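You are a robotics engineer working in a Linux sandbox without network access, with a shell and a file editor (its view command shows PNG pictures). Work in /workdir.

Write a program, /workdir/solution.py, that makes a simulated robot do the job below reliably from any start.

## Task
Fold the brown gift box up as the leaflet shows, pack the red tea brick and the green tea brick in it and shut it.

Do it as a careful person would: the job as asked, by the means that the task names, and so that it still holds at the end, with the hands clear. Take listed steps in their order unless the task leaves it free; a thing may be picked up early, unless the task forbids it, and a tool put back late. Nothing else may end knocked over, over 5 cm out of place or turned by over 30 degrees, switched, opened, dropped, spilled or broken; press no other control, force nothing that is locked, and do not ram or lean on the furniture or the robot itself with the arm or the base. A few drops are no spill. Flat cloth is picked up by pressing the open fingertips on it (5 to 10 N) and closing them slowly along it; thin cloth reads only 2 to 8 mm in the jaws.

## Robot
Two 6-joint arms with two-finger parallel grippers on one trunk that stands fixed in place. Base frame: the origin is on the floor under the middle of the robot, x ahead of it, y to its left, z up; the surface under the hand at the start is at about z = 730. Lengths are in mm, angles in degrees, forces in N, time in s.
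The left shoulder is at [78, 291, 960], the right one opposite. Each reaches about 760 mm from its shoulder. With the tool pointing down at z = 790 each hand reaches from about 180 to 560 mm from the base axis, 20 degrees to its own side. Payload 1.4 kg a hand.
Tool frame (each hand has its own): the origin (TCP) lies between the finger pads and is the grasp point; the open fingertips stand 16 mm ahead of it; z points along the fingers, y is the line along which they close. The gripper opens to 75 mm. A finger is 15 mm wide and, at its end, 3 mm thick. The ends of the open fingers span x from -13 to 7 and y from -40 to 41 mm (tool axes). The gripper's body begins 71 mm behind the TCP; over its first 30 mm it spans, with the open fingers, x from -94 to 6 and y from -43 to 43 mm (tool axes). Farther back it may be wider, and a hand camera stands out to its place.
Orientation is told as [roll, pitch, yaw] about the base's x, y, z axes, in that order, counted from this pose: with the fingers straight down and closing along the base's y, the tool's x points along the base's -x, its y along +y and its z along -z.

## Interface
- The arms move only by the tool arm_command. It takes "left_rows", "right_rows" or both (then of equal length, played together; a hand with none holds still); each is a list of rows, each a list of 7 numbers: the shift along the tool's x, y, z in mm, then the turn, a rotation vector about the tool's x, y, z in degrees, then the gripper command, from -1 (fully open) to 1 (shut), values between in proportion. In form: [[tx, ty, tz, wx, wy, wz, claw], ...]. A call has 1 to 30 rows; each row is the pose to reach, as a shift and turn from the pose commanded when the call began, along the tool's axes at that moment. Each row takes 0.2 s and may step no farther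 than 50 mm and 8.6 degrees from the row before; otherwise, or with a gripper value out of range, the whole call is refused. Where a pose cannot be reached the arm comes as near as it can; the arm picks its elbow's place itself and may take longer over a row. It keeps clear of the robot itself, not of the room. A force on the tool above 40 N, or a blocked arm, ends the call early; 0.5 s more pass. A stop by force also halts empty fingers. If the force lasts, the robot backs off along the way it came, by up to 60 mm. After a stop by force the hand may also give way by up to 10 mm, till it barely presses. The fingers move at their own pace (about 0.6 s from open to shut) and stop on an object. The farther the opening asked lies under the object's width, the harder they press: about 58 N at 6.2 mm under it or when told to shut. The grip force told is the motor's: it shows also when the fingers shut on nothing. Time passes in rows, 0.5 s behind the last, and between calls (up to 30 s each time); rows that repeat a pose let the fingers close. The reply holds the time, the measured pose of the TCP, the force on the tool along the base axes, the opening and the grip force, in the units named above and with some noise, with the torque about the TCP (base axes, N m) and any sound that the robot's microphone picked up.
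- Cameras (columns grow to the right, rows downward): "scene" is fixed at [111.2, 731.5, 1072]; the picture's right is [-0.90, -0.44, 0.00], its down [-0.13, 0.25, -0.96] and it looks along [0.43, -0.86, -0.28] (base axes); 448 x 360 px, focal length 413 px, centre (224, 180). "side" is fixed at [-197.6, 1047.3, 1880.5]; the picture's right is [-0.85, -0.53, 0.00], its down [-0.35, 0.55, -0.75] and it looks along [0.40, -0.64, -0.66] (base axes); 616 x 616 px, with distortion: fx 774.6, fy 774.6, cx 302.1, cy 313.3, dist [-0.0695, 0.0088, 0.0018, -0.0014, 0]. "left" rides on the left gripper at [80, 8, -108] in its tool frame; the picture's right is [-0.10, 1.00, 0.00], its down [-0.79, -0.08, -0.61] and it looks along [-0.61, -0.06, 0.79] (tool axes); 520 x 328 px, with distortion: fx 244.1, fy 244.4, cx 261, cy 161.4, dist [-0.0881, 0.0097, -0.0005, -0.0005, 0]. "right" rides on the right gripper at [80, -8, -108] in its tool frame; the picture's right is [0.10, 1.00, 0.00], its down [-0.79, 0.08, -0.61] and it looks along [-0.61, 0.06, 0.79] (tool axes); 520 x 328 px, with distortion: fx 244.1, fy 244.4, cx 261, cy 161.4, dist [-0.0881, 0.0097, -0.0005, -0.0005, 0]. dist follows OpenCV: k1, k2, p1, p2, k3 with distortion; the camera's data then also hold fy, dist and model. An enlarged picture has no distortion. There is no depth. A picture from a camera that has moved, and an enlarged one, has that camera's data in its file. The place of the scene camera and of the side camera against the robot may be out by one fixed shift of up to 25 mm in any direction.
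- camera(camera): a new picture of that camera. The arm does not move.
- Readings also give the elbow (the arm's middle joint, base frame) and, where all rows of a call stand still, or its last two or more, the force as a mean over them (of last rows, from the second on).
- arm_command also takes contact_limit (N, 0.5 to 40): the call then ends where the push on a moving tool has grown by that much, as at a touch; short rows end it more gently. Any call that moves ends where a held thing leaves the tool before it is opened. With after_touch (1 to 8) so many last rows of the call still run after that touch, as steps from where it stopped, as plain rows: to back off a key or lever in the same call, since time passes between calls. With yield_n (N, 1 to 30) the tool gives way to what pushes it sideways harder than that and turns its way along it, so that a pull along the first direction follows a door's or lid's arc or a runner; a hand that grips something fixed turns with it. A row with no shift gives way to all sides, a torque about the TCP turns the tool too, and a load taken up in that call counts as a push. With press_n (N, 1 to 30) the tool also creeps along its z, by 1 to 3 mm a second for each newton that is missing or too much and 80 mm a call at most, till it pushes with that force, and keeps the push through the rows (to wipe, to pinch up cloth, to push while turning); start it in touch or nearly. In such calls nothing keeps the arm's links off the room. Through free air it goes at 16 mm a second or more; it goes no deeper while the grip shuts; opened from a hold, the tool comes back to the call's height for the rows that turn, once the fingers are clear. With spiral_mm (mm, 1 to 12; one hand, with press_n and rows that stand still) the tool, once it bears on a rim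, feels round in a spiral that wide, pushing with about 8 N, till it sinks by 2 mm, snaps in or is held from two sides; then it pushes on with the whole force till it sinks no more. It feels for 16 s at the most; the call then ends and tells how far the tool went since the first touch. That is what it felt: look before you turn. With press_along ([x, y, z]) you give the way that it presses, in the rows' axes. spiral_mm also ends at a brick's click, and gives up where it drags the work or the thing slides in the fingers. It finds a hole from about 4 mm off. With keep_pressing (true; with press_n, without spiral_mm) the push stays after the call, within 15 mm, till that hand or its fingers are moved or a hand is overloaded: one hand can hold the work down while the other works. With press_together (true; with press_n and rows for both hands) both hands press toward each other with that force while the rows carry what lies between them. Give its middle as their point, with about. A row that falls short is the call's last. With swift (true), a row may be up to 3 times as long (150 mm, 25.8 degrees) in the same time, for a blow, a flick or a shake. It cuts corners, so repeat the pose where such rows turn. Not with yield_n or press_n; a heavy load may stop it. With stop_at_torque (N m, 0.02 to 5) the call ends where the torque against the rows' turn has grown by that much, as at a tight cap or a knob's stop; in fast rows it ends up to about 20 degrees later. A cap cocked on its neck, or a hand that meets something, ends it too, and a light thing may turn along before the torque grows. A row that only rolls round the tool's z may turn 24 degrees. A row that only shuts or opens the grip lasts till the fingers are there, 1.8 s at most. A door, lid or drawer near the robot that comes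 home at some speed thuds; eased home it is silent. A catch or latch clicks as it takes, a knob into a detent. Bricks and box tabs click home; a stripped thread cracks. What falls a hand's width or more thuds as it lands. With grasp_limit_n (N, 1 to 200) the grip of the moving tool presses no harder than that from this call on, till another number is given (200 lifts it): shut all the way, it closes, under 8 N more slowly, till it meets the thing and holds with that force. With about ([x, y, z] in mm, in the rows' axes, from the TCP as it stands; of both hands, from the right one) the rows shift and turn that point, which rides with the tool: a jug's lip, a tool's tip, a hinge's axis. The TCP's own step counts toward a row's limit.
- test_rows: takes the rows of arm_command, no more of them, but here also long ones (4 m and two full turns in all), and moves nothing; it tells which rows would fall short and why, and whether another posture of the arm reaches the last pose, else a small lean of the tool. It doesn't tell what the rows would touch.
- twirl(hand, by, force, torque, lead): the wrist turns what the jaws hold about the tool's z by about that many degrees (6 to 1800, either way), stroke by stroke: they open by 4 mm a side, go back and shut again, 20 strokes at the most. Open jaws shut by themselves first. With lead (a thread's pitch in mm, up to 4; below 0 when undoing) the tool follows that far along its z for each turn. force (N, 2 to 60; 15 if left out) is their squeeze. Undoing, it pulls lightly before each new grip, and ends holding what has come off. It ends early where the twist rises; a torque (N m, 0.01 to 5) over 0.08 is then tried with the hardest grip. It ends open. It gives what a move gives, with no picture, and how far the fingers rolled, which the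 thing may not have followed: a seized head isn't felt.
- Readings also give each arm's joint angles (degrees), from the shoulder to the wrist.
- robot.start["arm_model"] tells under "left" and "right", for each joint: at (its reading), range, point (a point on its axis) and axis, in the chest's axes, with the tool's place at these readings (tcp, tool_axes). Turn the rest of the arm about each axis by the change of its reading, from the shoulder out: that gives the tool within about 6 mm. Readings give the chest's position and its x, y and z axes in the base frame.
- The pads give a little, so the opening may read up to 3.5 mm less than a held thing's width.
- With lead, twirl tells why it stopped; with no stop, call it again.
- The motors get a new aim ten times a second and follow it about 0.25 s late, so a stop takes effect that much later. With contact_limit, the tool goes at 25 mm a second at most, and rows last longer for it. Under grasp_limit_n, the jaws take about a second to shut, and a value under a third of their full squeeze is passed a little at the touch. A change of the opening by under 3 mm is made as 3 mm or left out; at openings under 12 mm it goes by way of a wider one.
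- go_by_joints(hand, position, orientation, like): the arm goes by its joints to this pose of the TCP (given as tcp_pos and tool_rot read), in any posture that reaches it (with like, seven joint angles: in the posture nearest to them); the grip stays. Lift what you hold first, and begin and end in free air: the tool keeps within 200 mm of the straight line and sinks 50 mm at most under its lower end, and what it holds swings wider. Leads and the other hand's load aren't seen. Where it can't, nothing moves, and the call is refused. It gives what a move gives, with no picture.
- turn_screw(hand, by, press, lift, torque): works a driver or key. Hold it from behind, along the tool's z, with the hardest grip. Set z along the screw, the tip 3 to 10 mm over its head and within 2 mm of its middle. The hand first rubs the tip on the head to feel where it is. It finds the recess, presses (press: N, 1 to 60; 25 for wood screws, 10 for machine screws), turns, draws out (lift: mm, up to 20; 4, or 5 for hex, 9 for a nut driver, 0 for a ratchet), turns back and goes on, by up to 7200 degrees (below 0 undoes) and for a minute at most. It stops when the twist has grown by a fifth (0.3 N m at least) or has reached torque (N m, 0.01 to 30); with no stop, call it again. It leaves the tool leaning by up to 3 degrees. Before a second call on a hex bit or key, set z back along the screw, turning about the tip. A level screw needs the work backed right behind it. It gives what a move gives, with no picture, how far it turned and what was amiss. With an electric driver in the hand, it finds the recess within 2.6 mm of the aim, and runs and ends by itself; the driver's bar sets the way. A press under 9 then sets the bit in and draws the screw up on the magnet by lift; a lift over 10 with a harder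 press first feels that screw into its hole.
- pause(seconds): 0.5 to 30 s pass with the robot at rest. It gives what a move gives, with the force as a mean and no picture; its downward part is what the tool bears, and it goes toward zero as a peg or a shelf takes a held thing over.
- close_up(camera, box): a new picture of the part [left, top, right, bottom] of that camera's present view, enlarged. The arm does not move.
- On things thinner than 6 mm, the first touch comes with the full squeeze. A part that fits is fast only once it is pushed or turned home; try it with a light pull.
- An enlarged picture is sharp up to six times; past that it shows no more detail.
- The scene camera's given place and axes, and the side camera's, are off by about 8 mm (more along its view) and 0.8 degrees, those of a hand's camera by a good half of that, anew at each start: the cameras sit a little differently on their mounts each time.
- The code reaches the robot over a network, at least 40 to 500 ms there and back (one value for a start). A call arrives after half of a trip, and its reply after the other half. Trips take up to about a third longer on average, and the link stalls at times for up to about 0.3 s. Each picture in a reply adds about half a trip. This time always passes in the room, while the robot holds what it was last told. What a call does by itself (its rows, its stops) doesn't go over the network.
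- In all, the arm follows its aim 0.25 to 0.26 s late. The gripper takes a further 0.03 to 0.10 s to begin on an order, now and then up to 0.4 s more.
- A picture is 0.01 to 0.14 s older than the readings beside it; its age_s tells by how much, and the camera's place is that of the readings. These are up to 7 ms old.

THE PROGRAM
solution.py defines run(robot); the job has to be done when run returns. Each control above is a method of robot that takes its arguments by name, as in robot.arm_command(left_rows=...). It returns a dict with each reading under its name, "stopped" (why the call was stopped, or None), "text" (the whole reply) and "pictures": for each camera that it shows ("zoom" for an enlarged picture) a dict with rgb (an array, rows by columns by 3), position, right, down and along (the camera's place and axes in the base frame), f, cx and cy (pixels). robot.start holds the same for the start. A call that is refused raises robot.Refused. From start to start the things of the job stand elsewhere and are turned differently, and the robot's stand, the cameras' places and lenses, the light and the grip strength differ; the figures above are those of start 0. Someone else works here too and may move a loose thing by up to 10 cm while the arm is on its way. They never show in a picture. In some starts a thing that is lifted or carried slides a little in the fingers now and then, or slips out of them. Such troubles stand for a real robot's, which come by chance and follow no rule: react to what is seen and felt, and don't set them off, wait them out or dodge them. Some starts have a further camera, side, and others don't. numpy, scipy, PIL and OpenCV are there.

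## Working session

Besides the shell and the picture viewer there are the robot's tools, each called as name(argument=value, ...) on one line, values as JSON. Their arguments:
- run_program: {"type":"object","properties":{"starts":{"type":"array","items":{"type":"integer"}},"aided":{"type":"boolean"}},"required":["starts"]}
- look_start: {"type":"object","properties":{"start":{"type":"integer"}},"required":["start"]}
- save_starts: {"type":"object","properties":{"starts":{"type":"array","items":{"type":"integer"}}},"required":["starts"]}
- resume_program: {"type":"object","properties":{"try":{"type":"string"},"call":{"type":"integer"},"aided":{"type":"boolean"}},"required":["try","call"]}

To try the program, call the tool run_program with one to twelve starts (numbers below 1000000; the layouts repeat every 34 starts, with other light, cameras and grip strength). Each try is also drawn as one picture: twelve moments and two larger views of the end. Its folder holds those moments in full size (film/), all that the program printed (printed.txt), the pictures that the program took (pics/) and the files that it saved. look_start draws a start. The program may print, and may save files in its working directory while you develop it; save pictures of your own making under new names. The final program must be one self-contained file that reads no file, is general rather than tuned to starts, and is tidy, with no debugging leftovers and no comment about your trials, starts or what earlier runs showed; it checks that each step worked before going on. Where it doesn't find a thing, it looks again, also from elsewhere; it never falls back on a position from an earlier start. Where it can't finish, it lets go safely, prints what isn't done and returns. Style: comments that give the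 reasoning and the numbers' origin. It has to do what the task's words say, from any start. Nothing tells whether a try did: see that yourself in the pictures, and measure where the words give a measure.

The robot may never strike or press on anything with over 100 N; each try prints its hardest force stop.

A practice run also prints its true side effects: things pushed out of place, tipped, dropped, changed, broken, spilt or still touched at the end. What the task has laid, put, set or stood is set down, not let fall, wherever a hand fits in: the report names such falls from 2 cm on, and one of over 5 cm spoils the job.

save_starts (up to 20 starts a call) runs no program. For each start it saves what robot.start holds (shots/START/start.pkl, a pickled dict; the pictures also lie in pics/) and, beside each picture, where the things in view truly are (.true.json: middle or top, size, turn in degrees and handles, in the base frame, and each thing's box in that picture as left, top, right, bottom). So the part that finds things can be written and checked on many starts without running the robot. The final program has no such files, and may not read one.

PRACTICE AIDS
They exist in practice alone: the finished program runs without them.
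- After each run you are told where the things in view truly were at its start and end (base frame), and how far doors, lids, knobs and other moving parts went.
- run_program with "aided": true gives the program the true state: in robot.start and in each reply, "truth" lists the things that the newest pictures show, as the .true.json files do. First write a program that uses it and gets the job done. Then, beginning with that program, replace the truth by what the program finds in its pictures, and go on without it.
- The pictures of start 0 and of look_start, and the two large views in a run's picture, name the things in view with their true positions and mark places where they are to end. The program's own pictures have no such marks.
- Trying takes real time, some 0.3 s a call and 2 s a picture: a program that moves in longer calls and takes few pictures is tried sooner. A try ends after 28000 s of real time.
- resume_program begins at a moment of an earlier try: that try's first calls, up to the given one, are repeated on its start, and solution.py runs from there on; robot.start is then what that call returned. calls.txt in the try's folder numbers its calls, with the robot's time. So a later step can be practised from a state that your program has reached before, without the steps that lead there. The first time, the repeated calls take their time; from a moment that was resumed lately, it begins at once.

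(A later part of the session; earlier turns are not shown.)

View /tmp/m.png

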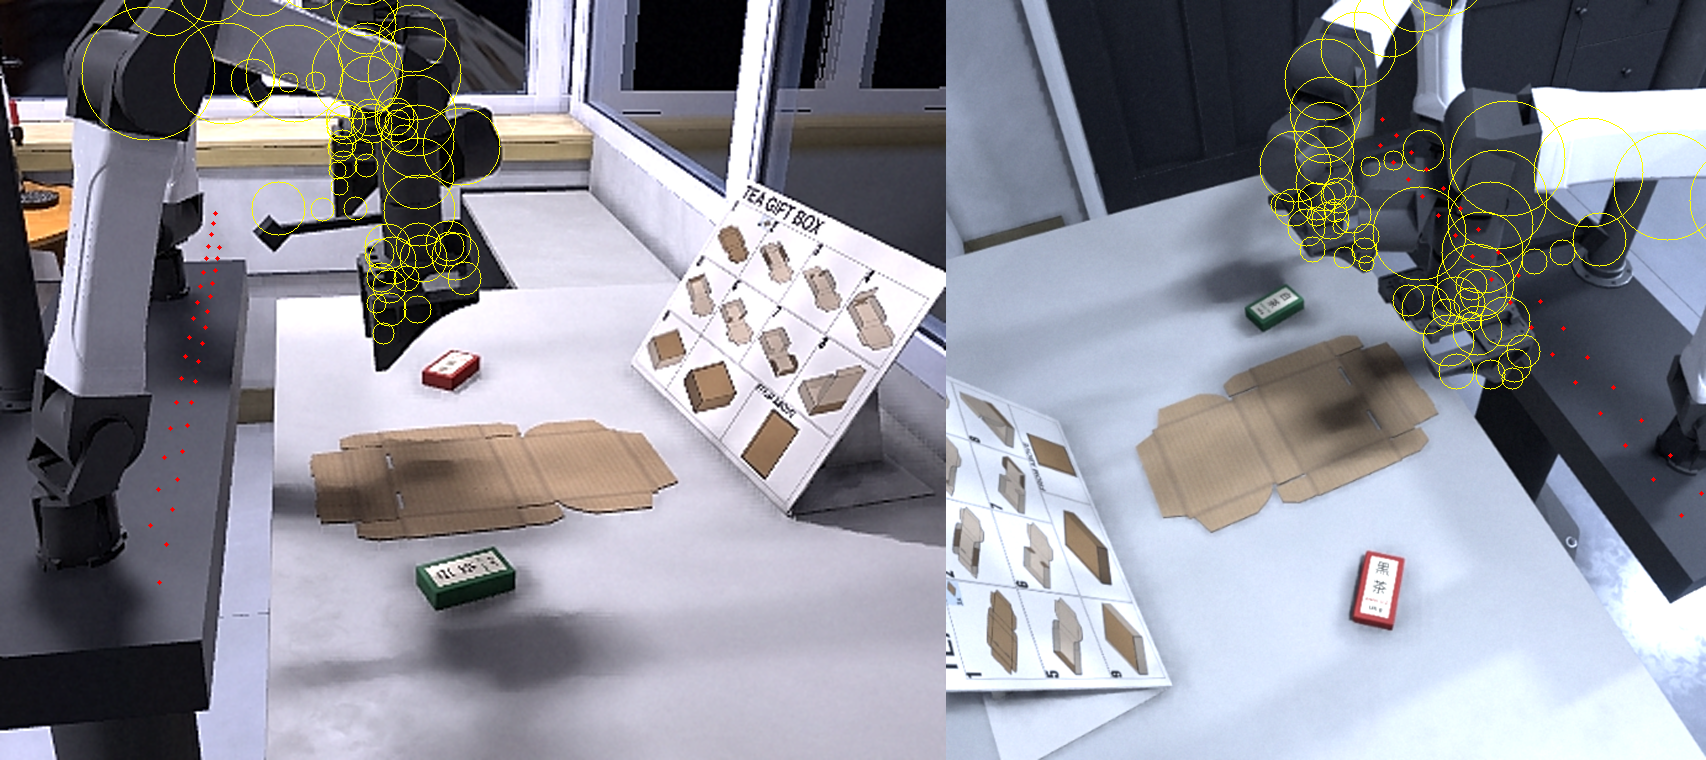

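```bash
cd /workdir; ls; ls src dev runs
```

```text
__pycache__
dev
pics
runs
shots
solution.py
src
start0
dev:
e1.py
e10.py
e2.py
e3.py
e4.py
e5.py
e6.py
e7.py
e8.py
e9.py
f1.py
kin.py
last.sh
lib0.py
lib1.py
mk.sh
model.py
mont.py
tips.py
vis0.py

runs:
003_start0
004_start0
005_start0
006_start0
007_start0
008_start0
008_start21
008_start3
009_start0
010_start0
011_start26
012_start26
013_start26
014_start26
015_start26
016_start21
017_start21
018_start21
019_start21

src:
a_geom.py
b_arm.py
```

```bash
cd /workdir; cat src/a_geom.py; cat src/b_arm.py
```

```text
import itertools

import cv2
import numpy as np
from scipy.ndimage import map_coordinates
from scipy.optimize import least_squares
from scipy.spatial.transform import Rotation

inv = np.linalg.inv
X, Y, Z = np.eye(3)


def vec(*a):
    return np.array(a, float)


def cos(deg):
    return np.cos(np.radians(deg))


def sin(deg):
    return np.sin(np.radians(deg))


def wrap(deg):
    return (deg + 180) % 360 - 180


def unit(v):
    return v / np.maximum(np.linalg.norm(v, axis=-1, keepdims=True), 1e-9)


def rot(axis, deg):
    x, y, z = axis
    K = np.array([[0, -z, y], [z, 0, -x], [-y, x, 0]])
    return np.eye(3) + sin(deg) * K + (1 - cos(deg)) * K @ K


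def pose(R=np.eye(3), p=(0, 0, 0)):
    M = np.eye(4)
    M[:3, :3], M[:3, 3] = R, p
    return M


def planar(x, y, heading, z=0.0):
    return pose(rot(Z, heading), (x, y, z))


def heading(M):
    return np.degrees(np.arctan2(M[1, 0], M[0, 0]))


def carry(M, P):
    """Points P, given in the frame M, in M's parent frame."""
    return np.asarray(P) @ M[:3, :3].T + M[:3, 3]


def about(point, R):
    return pose(R, point - R @ point)


def shifted(M, d):
    return pose(p=d) @ M


def from_rotvec(w):
    return Rotation.from_rotvec(w).as_matrix()


def rotvec(R):
    return Rotation.from_matrix(R).as_rotvec()


def between(A, B, t):
    """The pose a share t of the straight way from A to B."""
    turn = rotvec(A[:3, :3].T @ B[:3, :3])
    return pose(A[:3, :3] @ from_rotvec(turn * t), A[:3, 3] + (B[:3, 3] - A[:3, 3]) * t)


# ---------------------------------------------------------------- the box
# Box frame: origin on the table under the middle of the base, x toward the lid, z up.
# Outlines and creases are the blank's own measures in mm, as it lies flat.
CARD = 2.8


def _mirrored(half):
    return half + [(x, -y) for x, y in half[::-1]]


def _panels():
    """name: (parent, point on the crease, crease axis, outline)"""
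    out = {
        'base': (None, None, None, _mirrored([(-66.6, 81.5), (66.7, 81.5)])),
        'front wall': ('base', (-66.6, 0), Y, _mirrored([(-105.6, 82.4), (-66.6, 82.2)])),
        'wall top': ('front wall', (-105.6, 0), Y, _mirrored([(-112.3, 79.3), (-105.6, 79.3)])),
        'inner wall': ('wall top', (-112.3, 0), Y, _mirrored(
            [(-149.7, 27.5), (-152.7, 29.5), (-152.7, 61), (-149.7, 63), (-149.7, 76.5), (-112.3, 78.9)])),
        'back wall': ('base', (66.7, 0), -Y, _mirrored([(66.7, 82.5), (105.7, 82.5)])),
        'lid': ('back wall', (105.7, 0), -Y, _mirrored([(105.7, 77.5), (228.3, 77.5)])),
        'lid flap': ('lid', (228.3, 0), -Y, _mirrored([(228.3, 72), (259, 61)])),
    }
    for side, s in (('left', 1), ('right', -1)):
        for name, parent, point, axis, outline in (
            (' side', 'base', (0, 81.5 * s), X * s, [(-63.5, 81.5), (-63.5, 120.8), (63.5, 120.8), (63.5, 81.5)]),
            (' front ear', side + ' side', (-63.2, 0), Y,
             [(-63.2, 84.5), (-113.3, 84.5), (-113.3, 109.5), (-94, 119), (-63.2, 119)]),
            (' back ear', side + ' side', (63.2, 0), -Y,
             [(63.2, 119), (89, 119), (109.5, 109.5), (109.5, 84.5), (63.2, 84.5)]),
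            (' lid wing', 'lid', (0, 77 * s), X * s,
             [(112, 77), (114, 86), (118, 91.5), (131, 101), (146, 108.3), (210, 108.3), (221.5, 77)]),
        ):
            out[side + name] = (parent, point, axis, [(x, y * s) for x, y in outline][::s])
    return out


PANELS = _panels()
HINGES = [name for name in PANELS if name != 'base']


def panel_frames(angles):
    """For each panel the motion that takes it from the flat blank to its folded place."""
    frames = {'base': np.eye(4)}
    for name in HINGES:
        parent, point, axis, _ = PANELS[name]
        frames[name] = frames[parent] @ about(vec(*point, CARD / 2), rot(axis, angles.get(name, 0)))
    return frames


def box_corners(angles):
    frames = panel_frames(angles)
    return np.vstack([carry(frames[n], [(x, y, CARD / 2) for x, y in PANELS[n][3]]) for n in PANELS])


# ---------------------------------------------------------------- the arms
# Link lengths and joint ranges are those of robot.start["arm_model"]: a yaw joint, three
# parallel pitch joints, and two wrist joints that meet in one point.
HANDS = ('left', 'right')
SIGN = {'left': 1, 'right': -1}
OTHER = {'left': 'right', 'right': 'left'}
UPPER, FORE, LINK, ELBOW_BEND = 264.0, 252.2, 73.7, 13.8
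WRIST = vec(-44, 0, -166.6)
JOINT_LOW = vec(-148, -88, -999, -88, 2, -118)
JOINT_HIGH = vec(173, 118, 175, 88, 178, 118)
STIFFNESS = vec(250, 400, 200, 25, 25, 8.5)  # N m / rad: motor torque over each joint's lag
DOWN = np.diag([-1.0, 1.0, -1.0])  # tool axes with the fingers straight down
TIP = 16.0  # the fingertips lie this far ahead of the TCP


def shoulder(hand):
    return vec(60, 300 * SIGN[hand], 960)


def tool_at(point, R, side=0.0):
    """The tool pose with axes R whose fingertip, `side` mm along the tool's y, is at point."""
    return pose(R, np.asarray(point, float) - R @ vec(0, side, TIP))


def solve_arm(hand, M):
    """Joint angles, slack (degrees to the nearest limit) and link points for a stack of tool poses."""
    R = M[..., :3, :3]
    wrist = M[..., :3, 3] + R @ WRIST
    d = wrist - shoulder(hand)
    out = unit(d * vec(1, 1, 0))
    across = np.cross(Z, out)
    pitch = np.arctan2((R[..., 2] * out).sum(-1), R[..., 2, 2]) % (2 * np.pi)
    link = np.sin(pitch)[..., None] * out + np.cos(pitch)[..., None] * Z
    normal = np.cross(across, link)
    top, root = wrist - LINK * link, shoulder(hand) + 20 * out
    r, u = ((top - root) * out).sum(-1), (top - root)[..., 2]
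    span = np.hypot(r, u)
    bend = np.arccos(np.clip((span ** 2 - UPPER ** 2 - FORE ** 2) / (2 * UPPER * FORE), -1, 1))
    lift = np.arctan2(r, u) - np.arctan2(FORE * np.sin(bend), UPPER + FORE * np.cos(bend))
    q = np.degrees(np.stack([
        -SIGN[hand] * np.arctan2(d[..., 1], d[..., 0]), lift, bend, pitch - lift - bend,
        np.arcsin(np.clip((R[..., 2] * across).sum(-1), -1, 1)),
        np.arctan2((R[..., 1] * normal).sum(-1), (R[..., 0] * normal).sum(-1))], -1))
    q = q + vec(0, 0, ELBOW_BEND, -ELBOW_BEND, 90, 0)
    slack = np.minimum(np.minimum(q - JOINT_LOW, JOINT_HIGH - q).min(-1), (UPPER + FORE - span) / 2)
    elbow = root + UPPER * (np.sin(lift)[..., None] * out + np.cos(lift)[..., None] * Z)
    return q, slack, np.stack([root, elbow, top, wrist, wrist - 55 * normal], -2)


def forward(hand, q):
    """Tool pose, joint axes and joint points for joint angles as solve_arm gives them."""
    out = vec(cos(q[0]), -SIGN[hand] * sin(q[0]), 0)
    across = np.cross(Z, out)

    def way(deg):
        return sin(deg) * out + cos(deg) * Z

    root = shoulder(hand) + 20 * out
    elbow = root + UPPER * way(q[1])
    top = elbow + FORE * way(q[1] + q[2] - ELBOW_BEND)
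    link = way(q[1] + q[2] + q[3])
    wrist = top + LINK * link
    normal = np.cross(across, link)
    z = sin(q[4]) * link - cos(q[4]) * across
    x = cos(q[5]) * normal - sin(q[5]) * np.cross(z, normal)
    R = np.c_[x, np.cross(z, x), z]
    return (pose(R, wrist - R @ WRIST), np.array([-SIGN[hand] * Z, across, across, across, -normal, -z]),
            np.array([shoulder(hand), root, elbow, top, wrist, wrist]))


def loaded(hand, M, force):
    """What to command so that the soft arm rests at M while its fingertips push with force."""
    if not np.any(force):
        return M
    q = solve_arm(hand, M)[0]
    rest, axes, points = forward(hand, q)
    torque = (axes * np.cross((carry(M, TIP * Z) - points) / 1000, force)).sum(1)
    return forward(hand, q + np.degrees(torque / STIFFNESS))[0] @ inv(rest) @ M


# The gripper as balls in the tool frame: x, y (for each side), z, radius, rides on a finger.
_GRIPPER = np.array([(x, s * y, z, r, s * rides) for s in (1, -1) for x, y, z, r, rides in (
    (-4, 2, -8, 11, 1), (-10, 5, -34, 16, 1), (-36, 5, -32, 14, 1), (-10, 9, -58, 16, 1), (-80, 9, -62, 16, 1),
    (-16, 20, -74, 23, 0), (-46, 20, -74, 23, 0), (-76, 20, -74, 23, 0))] + [
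    (-45, 0, -115, 34, 0), (-45, 0, -150, 34, 0), (-45, 0, -180, 34, 0),
    (85, 0, -123, 25, 0), (45, 0, -120, 12, 0), (15, 0, -120, 12, 0)], float)
# The links as balls: weights of (shoulder, elbow, forearm's end, wrist, wrist motor), radius.
_LINKS = np.array([(0, 0, 0, 0, 1, 38), (0, 0, .5, .5, 0, 38), (0, 0, 1, 0, 0, 42), (0, .25, .75, 0, 0, 40),
                   (0, .5, .5, 0, 0, 40), (0, .75, .25, 0, 0, 40), (0, 1, 0, 0, 0, 50)], float)
RADII = np.r_[_GRIPPER[:, 3], _LINKS[:, 5]]


def arm_balls(hand, M, width):
    """Slack and ball centres (base frame) for a stack of tool poses and jaw widths."""
    _, slack, points = solve_arm(hand, M)
    local = _GRIPPER[:, :3] + np.asarray(width, float)[..., None, None] / 2 * _GRIPPER[:, 4:] * Y
    gripper = local @ np.swapaxes(M[..., :3, :3], -1, -2) + M[..., None, :3, 3]
    return slack, np.concatenate([gripper, _LINKS[:, :5] @ points], -2)


def gap_between(a, b):
    """Least gap between each arm posture of the stack a and all postures of the stack b."""
    b, rb = b.reshape(-1, 3), np.tile(RADII, b.size // (3 * len(RADII)))
    d = np.sqrt(np.maximum((a * a).sum(-1)[..., None] + (b * b).sum(-1) - 2 * a @ b.T, 0))
    return (d - RADII[:, None] - rb).min((-1, -2))
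```

```bash
cd /workdir; cat dev/lib1.py; cat dev/vis0.py; cat dev/tips.py
```

```text
import time, pickle, copy
DATA=[]; RESUME=None
LOG=open('log.txt','a')
def log(*a):
    print(*a,file=LOG); LOG.flush()
V=lambda *a: np.array(a,float)
HANDS=('left','right')
def rot(axis,deg):
    a=np.array(axis,float); return Rot.from_rotvec(a/np.linalg.norm(a)*np.radians(deg)).as_matrix()
def at(tip,R,off=(0,0,16)):
    return T(R,np.array(tip,float)-R@np.array(off,float))
def shift(M,d): return T(p=d)@M
def about(M,p,axis,deg):
    R=rot(axis,deg); p=np.array(p,float); return T(R,p-R@p)@M
def claw(w): return float(np.clip(1-w/37.5,-1,1))
OP,ON,_=outline()
f1=lambda v:'['+' '.join('%.1f'%x for x in v)+']'
f0=lambda v:'['+' '.join('%.0f'%x for x in v)+']'
class Bot:
    def __init__(s,robot):
        s.robot=robot; s.r=robot.start; s.truth={}; s.seen={}
        s.note(s.r)
        s.cmd={h:s.read(h) for h in HANDS}
        s.grip={h:claw(s.r[h+'_gripper_width']) for h in HANDS}
        s.delta={h:np.eye(4) for h in HANDS}
        s.fix={h:(np.eye(3),V(0,0,0)) for h in HANDS}
        if s.r['time']>0 and RESUME:
            D=[d for d in pickle.load(open(f'/workdir/runs/{RESUME}/state.pkl','rb')) if d['time']<=s.r['time']+.01]; DATA.extend(D); tr=s.truth
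            s.__dict__.update(copy.deepcopy(D[-1]['s'])); s.truth.update(tr); log('resumed',s.r['time'],D[-1]['time'])
    def save(s):
        DATA.append(dict(time=s.r['time'],s=copy.deepcopy({k:v for k,v in s.__dict__.items() if k not in('robot','r','seen')}))); pickle.dump(DATA,open('state.pkl','wb'))
    def ang(s): return {k:t['now'] for k,t in s.truth.items() if 'now' in t}
    def note(s,r):
        if 'left_tcp_pos' in r: s.r=r
        s.seen.update(r.get('pictures') or {})
        for t in r.get('truth',[]): s.truth[t['name'].replace('brown gift box','box').replace('box ','')]=t
        return r
    def read(s,h): return T(rpy(*s.r[h+'_tool_rot']),s.r[h+'_tcp_pos'])
    def true(s,h,M=None):
        M=s.read(h) if M is None else M
        return T(s.fix[h][0]@M[:3,:3],M[:3,3]+s.fix[h][1])
    def aim(s,h): return s.true(h,s.cmd[h])
    def untrue(s,h,M): return T(s.fix[h][0].T@M[:3,:3],M[:3,3]-s.fix[h][1])
    def force(s,h): return np.array(s.r.get(h+'_mean force',s.r[h+'_ft_force']))
    def line(s,a,b,step,turn):
        w=Rot.from_matrix(a[:3,:3].T@b[:3,:3]).as_rotvec(); d=b[:3,3]-a[:3,3]
        n=max(1,int(np.ceil(max(np.linalg.norm(d)/step,np.degrees(np.linalg.norm(w))/turn))))
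        return [T(a[:3,:3]@Rot.from_rotvec(w*k/n).as_matrix(),a[:3,3]+d*k/n) for k in range(1,n+1)]
    def play(s,paths,**kw):
        n=max(len(p) for p in paths.values())
        paths={h:p+[p[-1]]*(n-len(p)) for h,p in paths.items()}
        for i in range(0,n,30):
            rows={}
            for h,path in paths.items():
                rows[h+'_rows']=[]
                for M,g in path[i:i+30]:
                    x=logm(inv(s.cmd[h])@M); rows[h+'_rows'].append([*map(float,x[:3]),*map(float,np.degrees(x[3:])),g])
            r=s.note(s.robot.arm_command(**rows,**kw))
            for h,path in paths.items(): s.cmd[h],s.grip[h]=path[i:i+30][-1]
            s.save()
            extra=[l for l in r['text'].split('\n') if not l.startswith(('time','left_','right_','chest','left joints','right joints'))]
            extra=[e[:150] for e in extra if 'as much as was asked' not in e and 'stops so far' not in e]
            if extra: log('  #',extra)
            if r['stopped'] or 'out of reach' in r['text']:
                for h in paths: s.cmd[h]=s.read(h)
                return r
        return r
    def go(s,step=25,turn=6,hold=0,**kw):
        paths={}
        for h in HANDS:
            if h in kw:
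                way=kw.pop(h)
                if not isinstance(way,list): way=[way]
                a=s.cmd[h]; path=[]; g=s.grip[h]
                for b in way:
                    if isinstance(b,tuple): b,w=b; g=claw(w)
                    b=s.untrue(h,b)
                    path+=[(q,g) for q in s.line(a,b,step,turn)]; a=b
                paths[h]=path+[path[-1]]*hold
        return s.play(paths,**kw)
    def angles(s):
        ab=lambda k:''.join(w[0] for w in k.split()).upper() if k!='lid' else 'LID'
        b=s.truth['box']
        return f"B{f0(b['centre'][:2])}{b['yaw']+90:.0f}{' tilt%d'%b['tilt'] if b['tilt'] else ''} "+' '.join(f"{ab(k)}={t['now']:.0f}" for k,t in s.truth.items() if 'now' in t and abs(t['now'])>0.5)
    def st(s,tag,h=None,*more):
        log(f"{tag} t{s.r['time']:.0f}",*[f"{k[0]}:F{f0(s.force(k))} w{s.r[k+'_gripper_width']} g{s.r[k+'_grasp_force']:.0f}" for k in ([h] if h else HANDS)],s.angles(),*more)
    def cam(s,c): return s.note(s.robot.camera(camera=c))['pictures'][c]
    def zoom(s,c,box): return s.note(s.robot.close_up(camera=c,box=[int(b) for b in box]))['pictures']['zoom']
    def zoom_at(s,c,P,size):
        k=s.seen.get(c) or s.cam(c)
        if c in HANDS:
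            M=s.true(c); R=M[:3,:3]; sg=1 if c=='left' else -1
            k=dict(k,position=ap(M,V(80,8*sg,-108)),right=R@V(-.1*sg,.995,0),down=R@V(-.79,-.08*sg,-.61),along=R@V(-.61,-.06*sg,.79))
        d=np.array(P)-k['position']; z=d@k['along']; u=k['cx']+k['f']*(d@k['right'])/z; v=k['cy']+k['f']*(d@k['down'])/z
        H,W=k['rgb'].shape[:2]; w=min(size/2*k['f']/z,W/2); h=w*H/W
        u=np.clip(u,w,W-w); v=np.clip(v,h,H-h)
        return s.zoom(c,[u-w,v-h,u+w,v+h])
    def look(s,h,Tb):
        k=dict(s.cam(h),h=h); Tt=s.read(h); mount=inv(Tt)@cam_T(k)@inv(s.delta[h])
        m=(cv2.GaussianBlur(k['rgb'].astype('f4'),(0,0),1)@V(1,0,-1)<4)&(cv2.GaussianBlur(k['rgb'].max(2),(0,0),1)<62); m[:120]=0
        m=cv2.dilate(cv2.morphologyEx(m.astype('u1'),cv2.MORPH_OPEN,np.ones((5,5))),np.ones((5,5)))
        Tcb,inf=fit(k,inv(s.true(h)@mount)@Tb,*flat_outline(s.ang()),m,(25,15,8,4,3))
        M=Tb@inv(Tcb)@inv(mount)
        s.fix[h]=(M[:3,:3]@Tt[:3,:3].T,M[:3,3]-Tt[:3,3])
        log('look',h,inf['ok'].sum(),'%.2f'%np.median(abs(inf['res'])),f1(s.fix[h][1]),f1(Rot.from_matrix(s.fix[h][0]).as_rotvec(degrees=True)))
    def calibrate(s,h):
        k=s.zoom(h,[150,70,370,209]); Tct=inv(cam_T(k))@s.read(h)
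        M,sc,x=fit_tips(k,Tct,s.r[h+'_gripper_width']); s.delta[h]=M@inv(Tct); log('cal',h,'%.2f'%sc,f1(x[:3]))
import numpy as np, cv2
from scipy.spatial.transform import Rotation as Rot
from scipy.ndimage import map_coordinates
np.set_printoptions(precision=2,suppress=True,linewidth=200)
R0=np.diag([-1.,1,-1])
def rpy(r,p,y): return Rot.from_euler('xyz',[r,p,y],degrees=True).as_matrix()@R0
def T(R=np.eye(3),p=(0,0,0)):
    M=np.eye(4); M[:3,:3]=R; M[:3,3]=p; return M
def expm(x): return T(Rot.from_rotvec(x[3:]).as_matrix(),x[:3])
def logm(M): return np.r_[M[:3,3],Rot.from_matrix(M[:3,:3]).as_rotvec()]
inv=np.linalg.inv
def ap(M,P): return P@M[:3,:3].T+M[:3,3]
def cam_T(k):
    return T(Rot.from_matrix(np.c_[k['right'],k['down'],k['along']]).as_matrix(),k['position'])
def proj(k,P):
    z=np.maximum(P[...,2],1e-3); x=P[...,0]/z; y=P[...,1]/z
    if 'dist' in k:
        k1,k2,p1,p2,k3=k['dist']; r=x*x+y*y; s=1+r*(k1+r*(k2+r*k3))
        x,y=x*s+2*p1*x*y+p2*(r+2*x*x),y*s+p1*(r+2*y*y)+2*p2*x*y
    return np.stack([k['cx']+k['f']*x-.5,k['cy']+k.get('fy',k['f'])*y-.5],-1)
HALF=[(-149.7,0),(-149.7,27.5),(-152.7,29.5),(-152.7,61),(-149.7,63),(-149.7,76.5),(-106,79.3),(-106,84.5),(-113.3,84.5),(-113.3,109.5),(-94,119),(-63.5,119),(-63.5,120.8),(63.5,120.8),(63.5,119),(89,119),(109.5,109.5),(109.5,84.5),(106,84.5),(106,78),(112,78),(114,86),(118,91.5),(131,101),(146,108.3),(210,108.3),(221,78.5),(228.5,78),(228.5,72),(259,61),(259,0)]
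def outline(step=4):
    P=[];N=[];I=[]
    for sg in(1,-1):
        for i,(a,b) in enumerate(zip(HALF,HALF[1:])):
            a=np.array(a);b=np.array(b);L=np.linalg.norm(b-a)
            if L<8 : continue
            d=(b-a)/L; n=np.array([-d[1],d[0]])
            for t in np.linspace(2,L-2,max(2,int(L/step))):
                p=a+d*t; P.append([p[0],p[1]*sg,2.8]); N.append([n[0],n[1]*sg,0]); I.append(i)
    return np.array(P),np.array(N),np.array(I)
def brown(k):
    im=k['rgb'].astype('f4')
    return im
def fit(k,Tcb,P,N,mask,ranges=(20,10,5,3,3),prior=None):
    im=k['rgb'].astype('f4'); H,W=im.shape[:2]
    f=cv2.GaussianBlur(im[...,0]-im[...,2],(0,0),.7); lum=cv2.GaussianBlur(im.mean(2),(0,0),.7)
    for rg in ranges:
        C=ap(Tcb,P); u=proj(k,C); d=proj(k,ap(Tcb,P+N*.1))-u
        t=proj(k,ap(Tcb,P+np.cross(N,[0,0,1.])*.1))-u; n=np.c_[t[:,1],-t[:,0]]; n/=np.linalg.norm(n,axis=1)[:,None]; n*=np.sign((n*d).sum(1))[:,None]
        s=np.arange(-rg-3,rg+3.01,.5)
        S=u[:,None]+s[None,:,None]*n[:,None]
        ok=(C[:,2]>30)&(np.hypot(C[:,0],C[:,1])<1.6*C[:,2])&(S.min(1)>1).all(1)&(S[...,0].max(1)<W-2)&(S[...,1].max(1)<H-2)
        ok&=map_coordinates(mask,[S[...,1],S[...,0]],order=0).max(1)==0
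        F=map_coordinates(f,[S[...,1],S[...,0]],order=1)
        G=(F[:,:-4]-F[:,4:]); sg=s[2:-2]
        j=G[:,1:-1].argmax(1)+1; r=np.arange(len(j)); a,b,c=G[r,j-1],G[r,j],G[r,j+1]
        off=sg[j]+.5*np.clip(.5*(a-c)/np.minimum(a-2*b+c,-1e-6),-1,1)
        ok&=(b>5)&(np.abs(off)<rg+.5)
        tgt=u+off[:,None]*n
        for it in range(5):
            res=lambda M:((proj(k,ap(M,P[ok]))-tgt[ok])*n[ok]).sum(1)
            r0=res(Tcb); e=np.r_[[.01]*3,[1e-4]*3]
            J=np.stack([(res(expm(np.eye(6)[i]*e[i])@Tcb)-r0)/e[i] for i in range(6)],1)
            w=1/(1+(r0/(rg/4))**2)
            A=J.T@(J*w[:,None])+np.diag([1e-3]*3+[30]*3)
            Tcb=expm(-np.linalg.solve(A,J.T@(w*r0)))@Tcb
    r0=res(Tcb)
    return Tcb,dict(ok=ok,res=r0,tgt=tgt,A=A,scale=(d*n).sum(1)[ok]*10)
def finger_mask(k):
    m=np.zeros(k['rgb'].shape[:2],'u1')
    cv2.fillPoly(m,[np.array([(260,122),(278,122),(345,215),(360,262),(410,275),(410,328),(110,328),(110,275),(180,262),(190,215)])+[(0 if k['h']=='right' else -18),0]],1)
    return m
def fk(m,q):
    M=np.eye(4); out=[]
    for i in range(7):
        if i!=2:
            a=np.array(m['axis'][i]); a/=np.linalg.norm(a); p=np.array(m['point'][i]); R=Rot.from_rotvec(a*np.radians(q[i]-m['at'][i])).as_matrix()
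            M=M@T(R,p-R@p)
    return M@T(Rot.from_matrix(np.array(m['tool_axes']).T).as_matrix(),m['tcp'])
def box_pose(truth):
    loc={'box':(0,0),'right side':(0,-101.2),'left side':(0,101.2),'front wall':(-86.2,0),'back wall':(86.2,0),'wall top':(-109,0),'inner wall':(-131.6,0),'lid':(167.2,0),'right front ear':(-87.3,-100.9),'left front ear':(-87.3,100.9),'right back ear':(85.5,-100.9),'left back ear':(85.5,100.9),'right lid wing':(169.7,-91.5),'left lid wing':(169.7,91.5),'lid flap':(243.3,0)}
    F=frames({k:t['now'] for k,t in truth.items() if 'now' in t}); loc={k:ap(F['base' if k=='box' else k],np.r_[v,1.4])[:2] for k,v in loc.items()}
    a=np.array([loc[k] for k in loc if k in truth])@[1,1j]; b=np.array([truth[k]['centre'][:2] for k in loc if k in truth])@[1,1j]
    r=((b-b.mean())*np.conj(a-a.mean())).sum(); r/=abs(r); o=b.mean()-r*a.mean()
    return T(Rot.from_rotvec([0,0,np.angle(r)]).as_matrix(),[o.real,o.imag,730])
def tip_edges(w):
    """silhouette of both finger ends as the hand camera sees them: points, tangents, and a point inside the finger"""
    P,D,I=[],[],[]
    for sg in (1,-1):
        c=np.array([(6.5,7.,-11),(6.5,2.7,14.6),(6.2,1.9,15.8),(6.2,0,15.6),(-6,0,15.6),(-20,0,0.6)])*[1,sg,1]+[0,sg*w/2,0]
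        for i,n in ((0,14),(1,2),(2,6),(3,6),(4,8)):
            for t in (np.arange(n)+.5)/n:
                P.append(c[i]+t*(c[i+1]-c[i])); D.append(c[i+1]-c[i]); I.append([0,sg*(w/2+.3),3.])
    return np.array(P),np.array(D)/np.linalg.norm(D,axis=1)[:,None],np.array(I)
def fit_tips(k,Tct,w):
    g=np.log(cv2.GaussianBlur(k['rgb'].astype('f4').mean(2),(0,0),1.)+10)
    gx,gy=cv2.Sobel(g,cv2.CV_32F,1,0)/8,cv2.Sobel(g,cv2.CV_32F,0,1)/8
    P,D,I=tip_edges(w); half=len(P)//2; seen=[]; score=[]
    u=proj(k,ap(Tct,P)); t=proj(k,ap(Tct,P+.1*D))-u; n=np.c_[t[:,1],-t[:,0]]; n/=np.linalg.norm(n,axis=1)[:,None]
    n*=np.sign(((u-proj(k,ap(Tct,I)))*n).sum(1))[:,None]
    for part in (slice(0,half),slice(half,None)):
        o=np.zeros(2)
        for reach,step in ((k['f']*.09,1.),(1.5,.1)):
            d=np.stack(np.meshgrid(*[np.arange(-reach,reach,step)]*2),-1).reshape(-1,2)+o
            S=(u[part][None]+d[:,None])[...,::-1].transpose(2,0,1)
            G=map_coordinates(gx,S,order=1)*n[part,0]+map_coordinates(gy,S,order=1)*n[part,1]
            G=(np.sign(G)*np.sqrt(abs(G))).mean(1); o=d[G.argmax()]
        seen.append(u[part].mean(0)+o); score.append(G.max())
    seen=np.array(seen); pivot=ap(Tct,P).mean(0)
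    def moved(x): return T(p=pivot+x[:3])@expm(np.r_[0,0,0,0,0,x[3]])@T(p=-pivot)@Tct
    from scipy.optimize import least_squares
    x=least_squares(lambda x:(proj(k,ap(moved(x),P)).reshape(2,half,2).mean(1)-seen).ravel(),np.zeros(4)).x
    return moved(x),min(score),x
```

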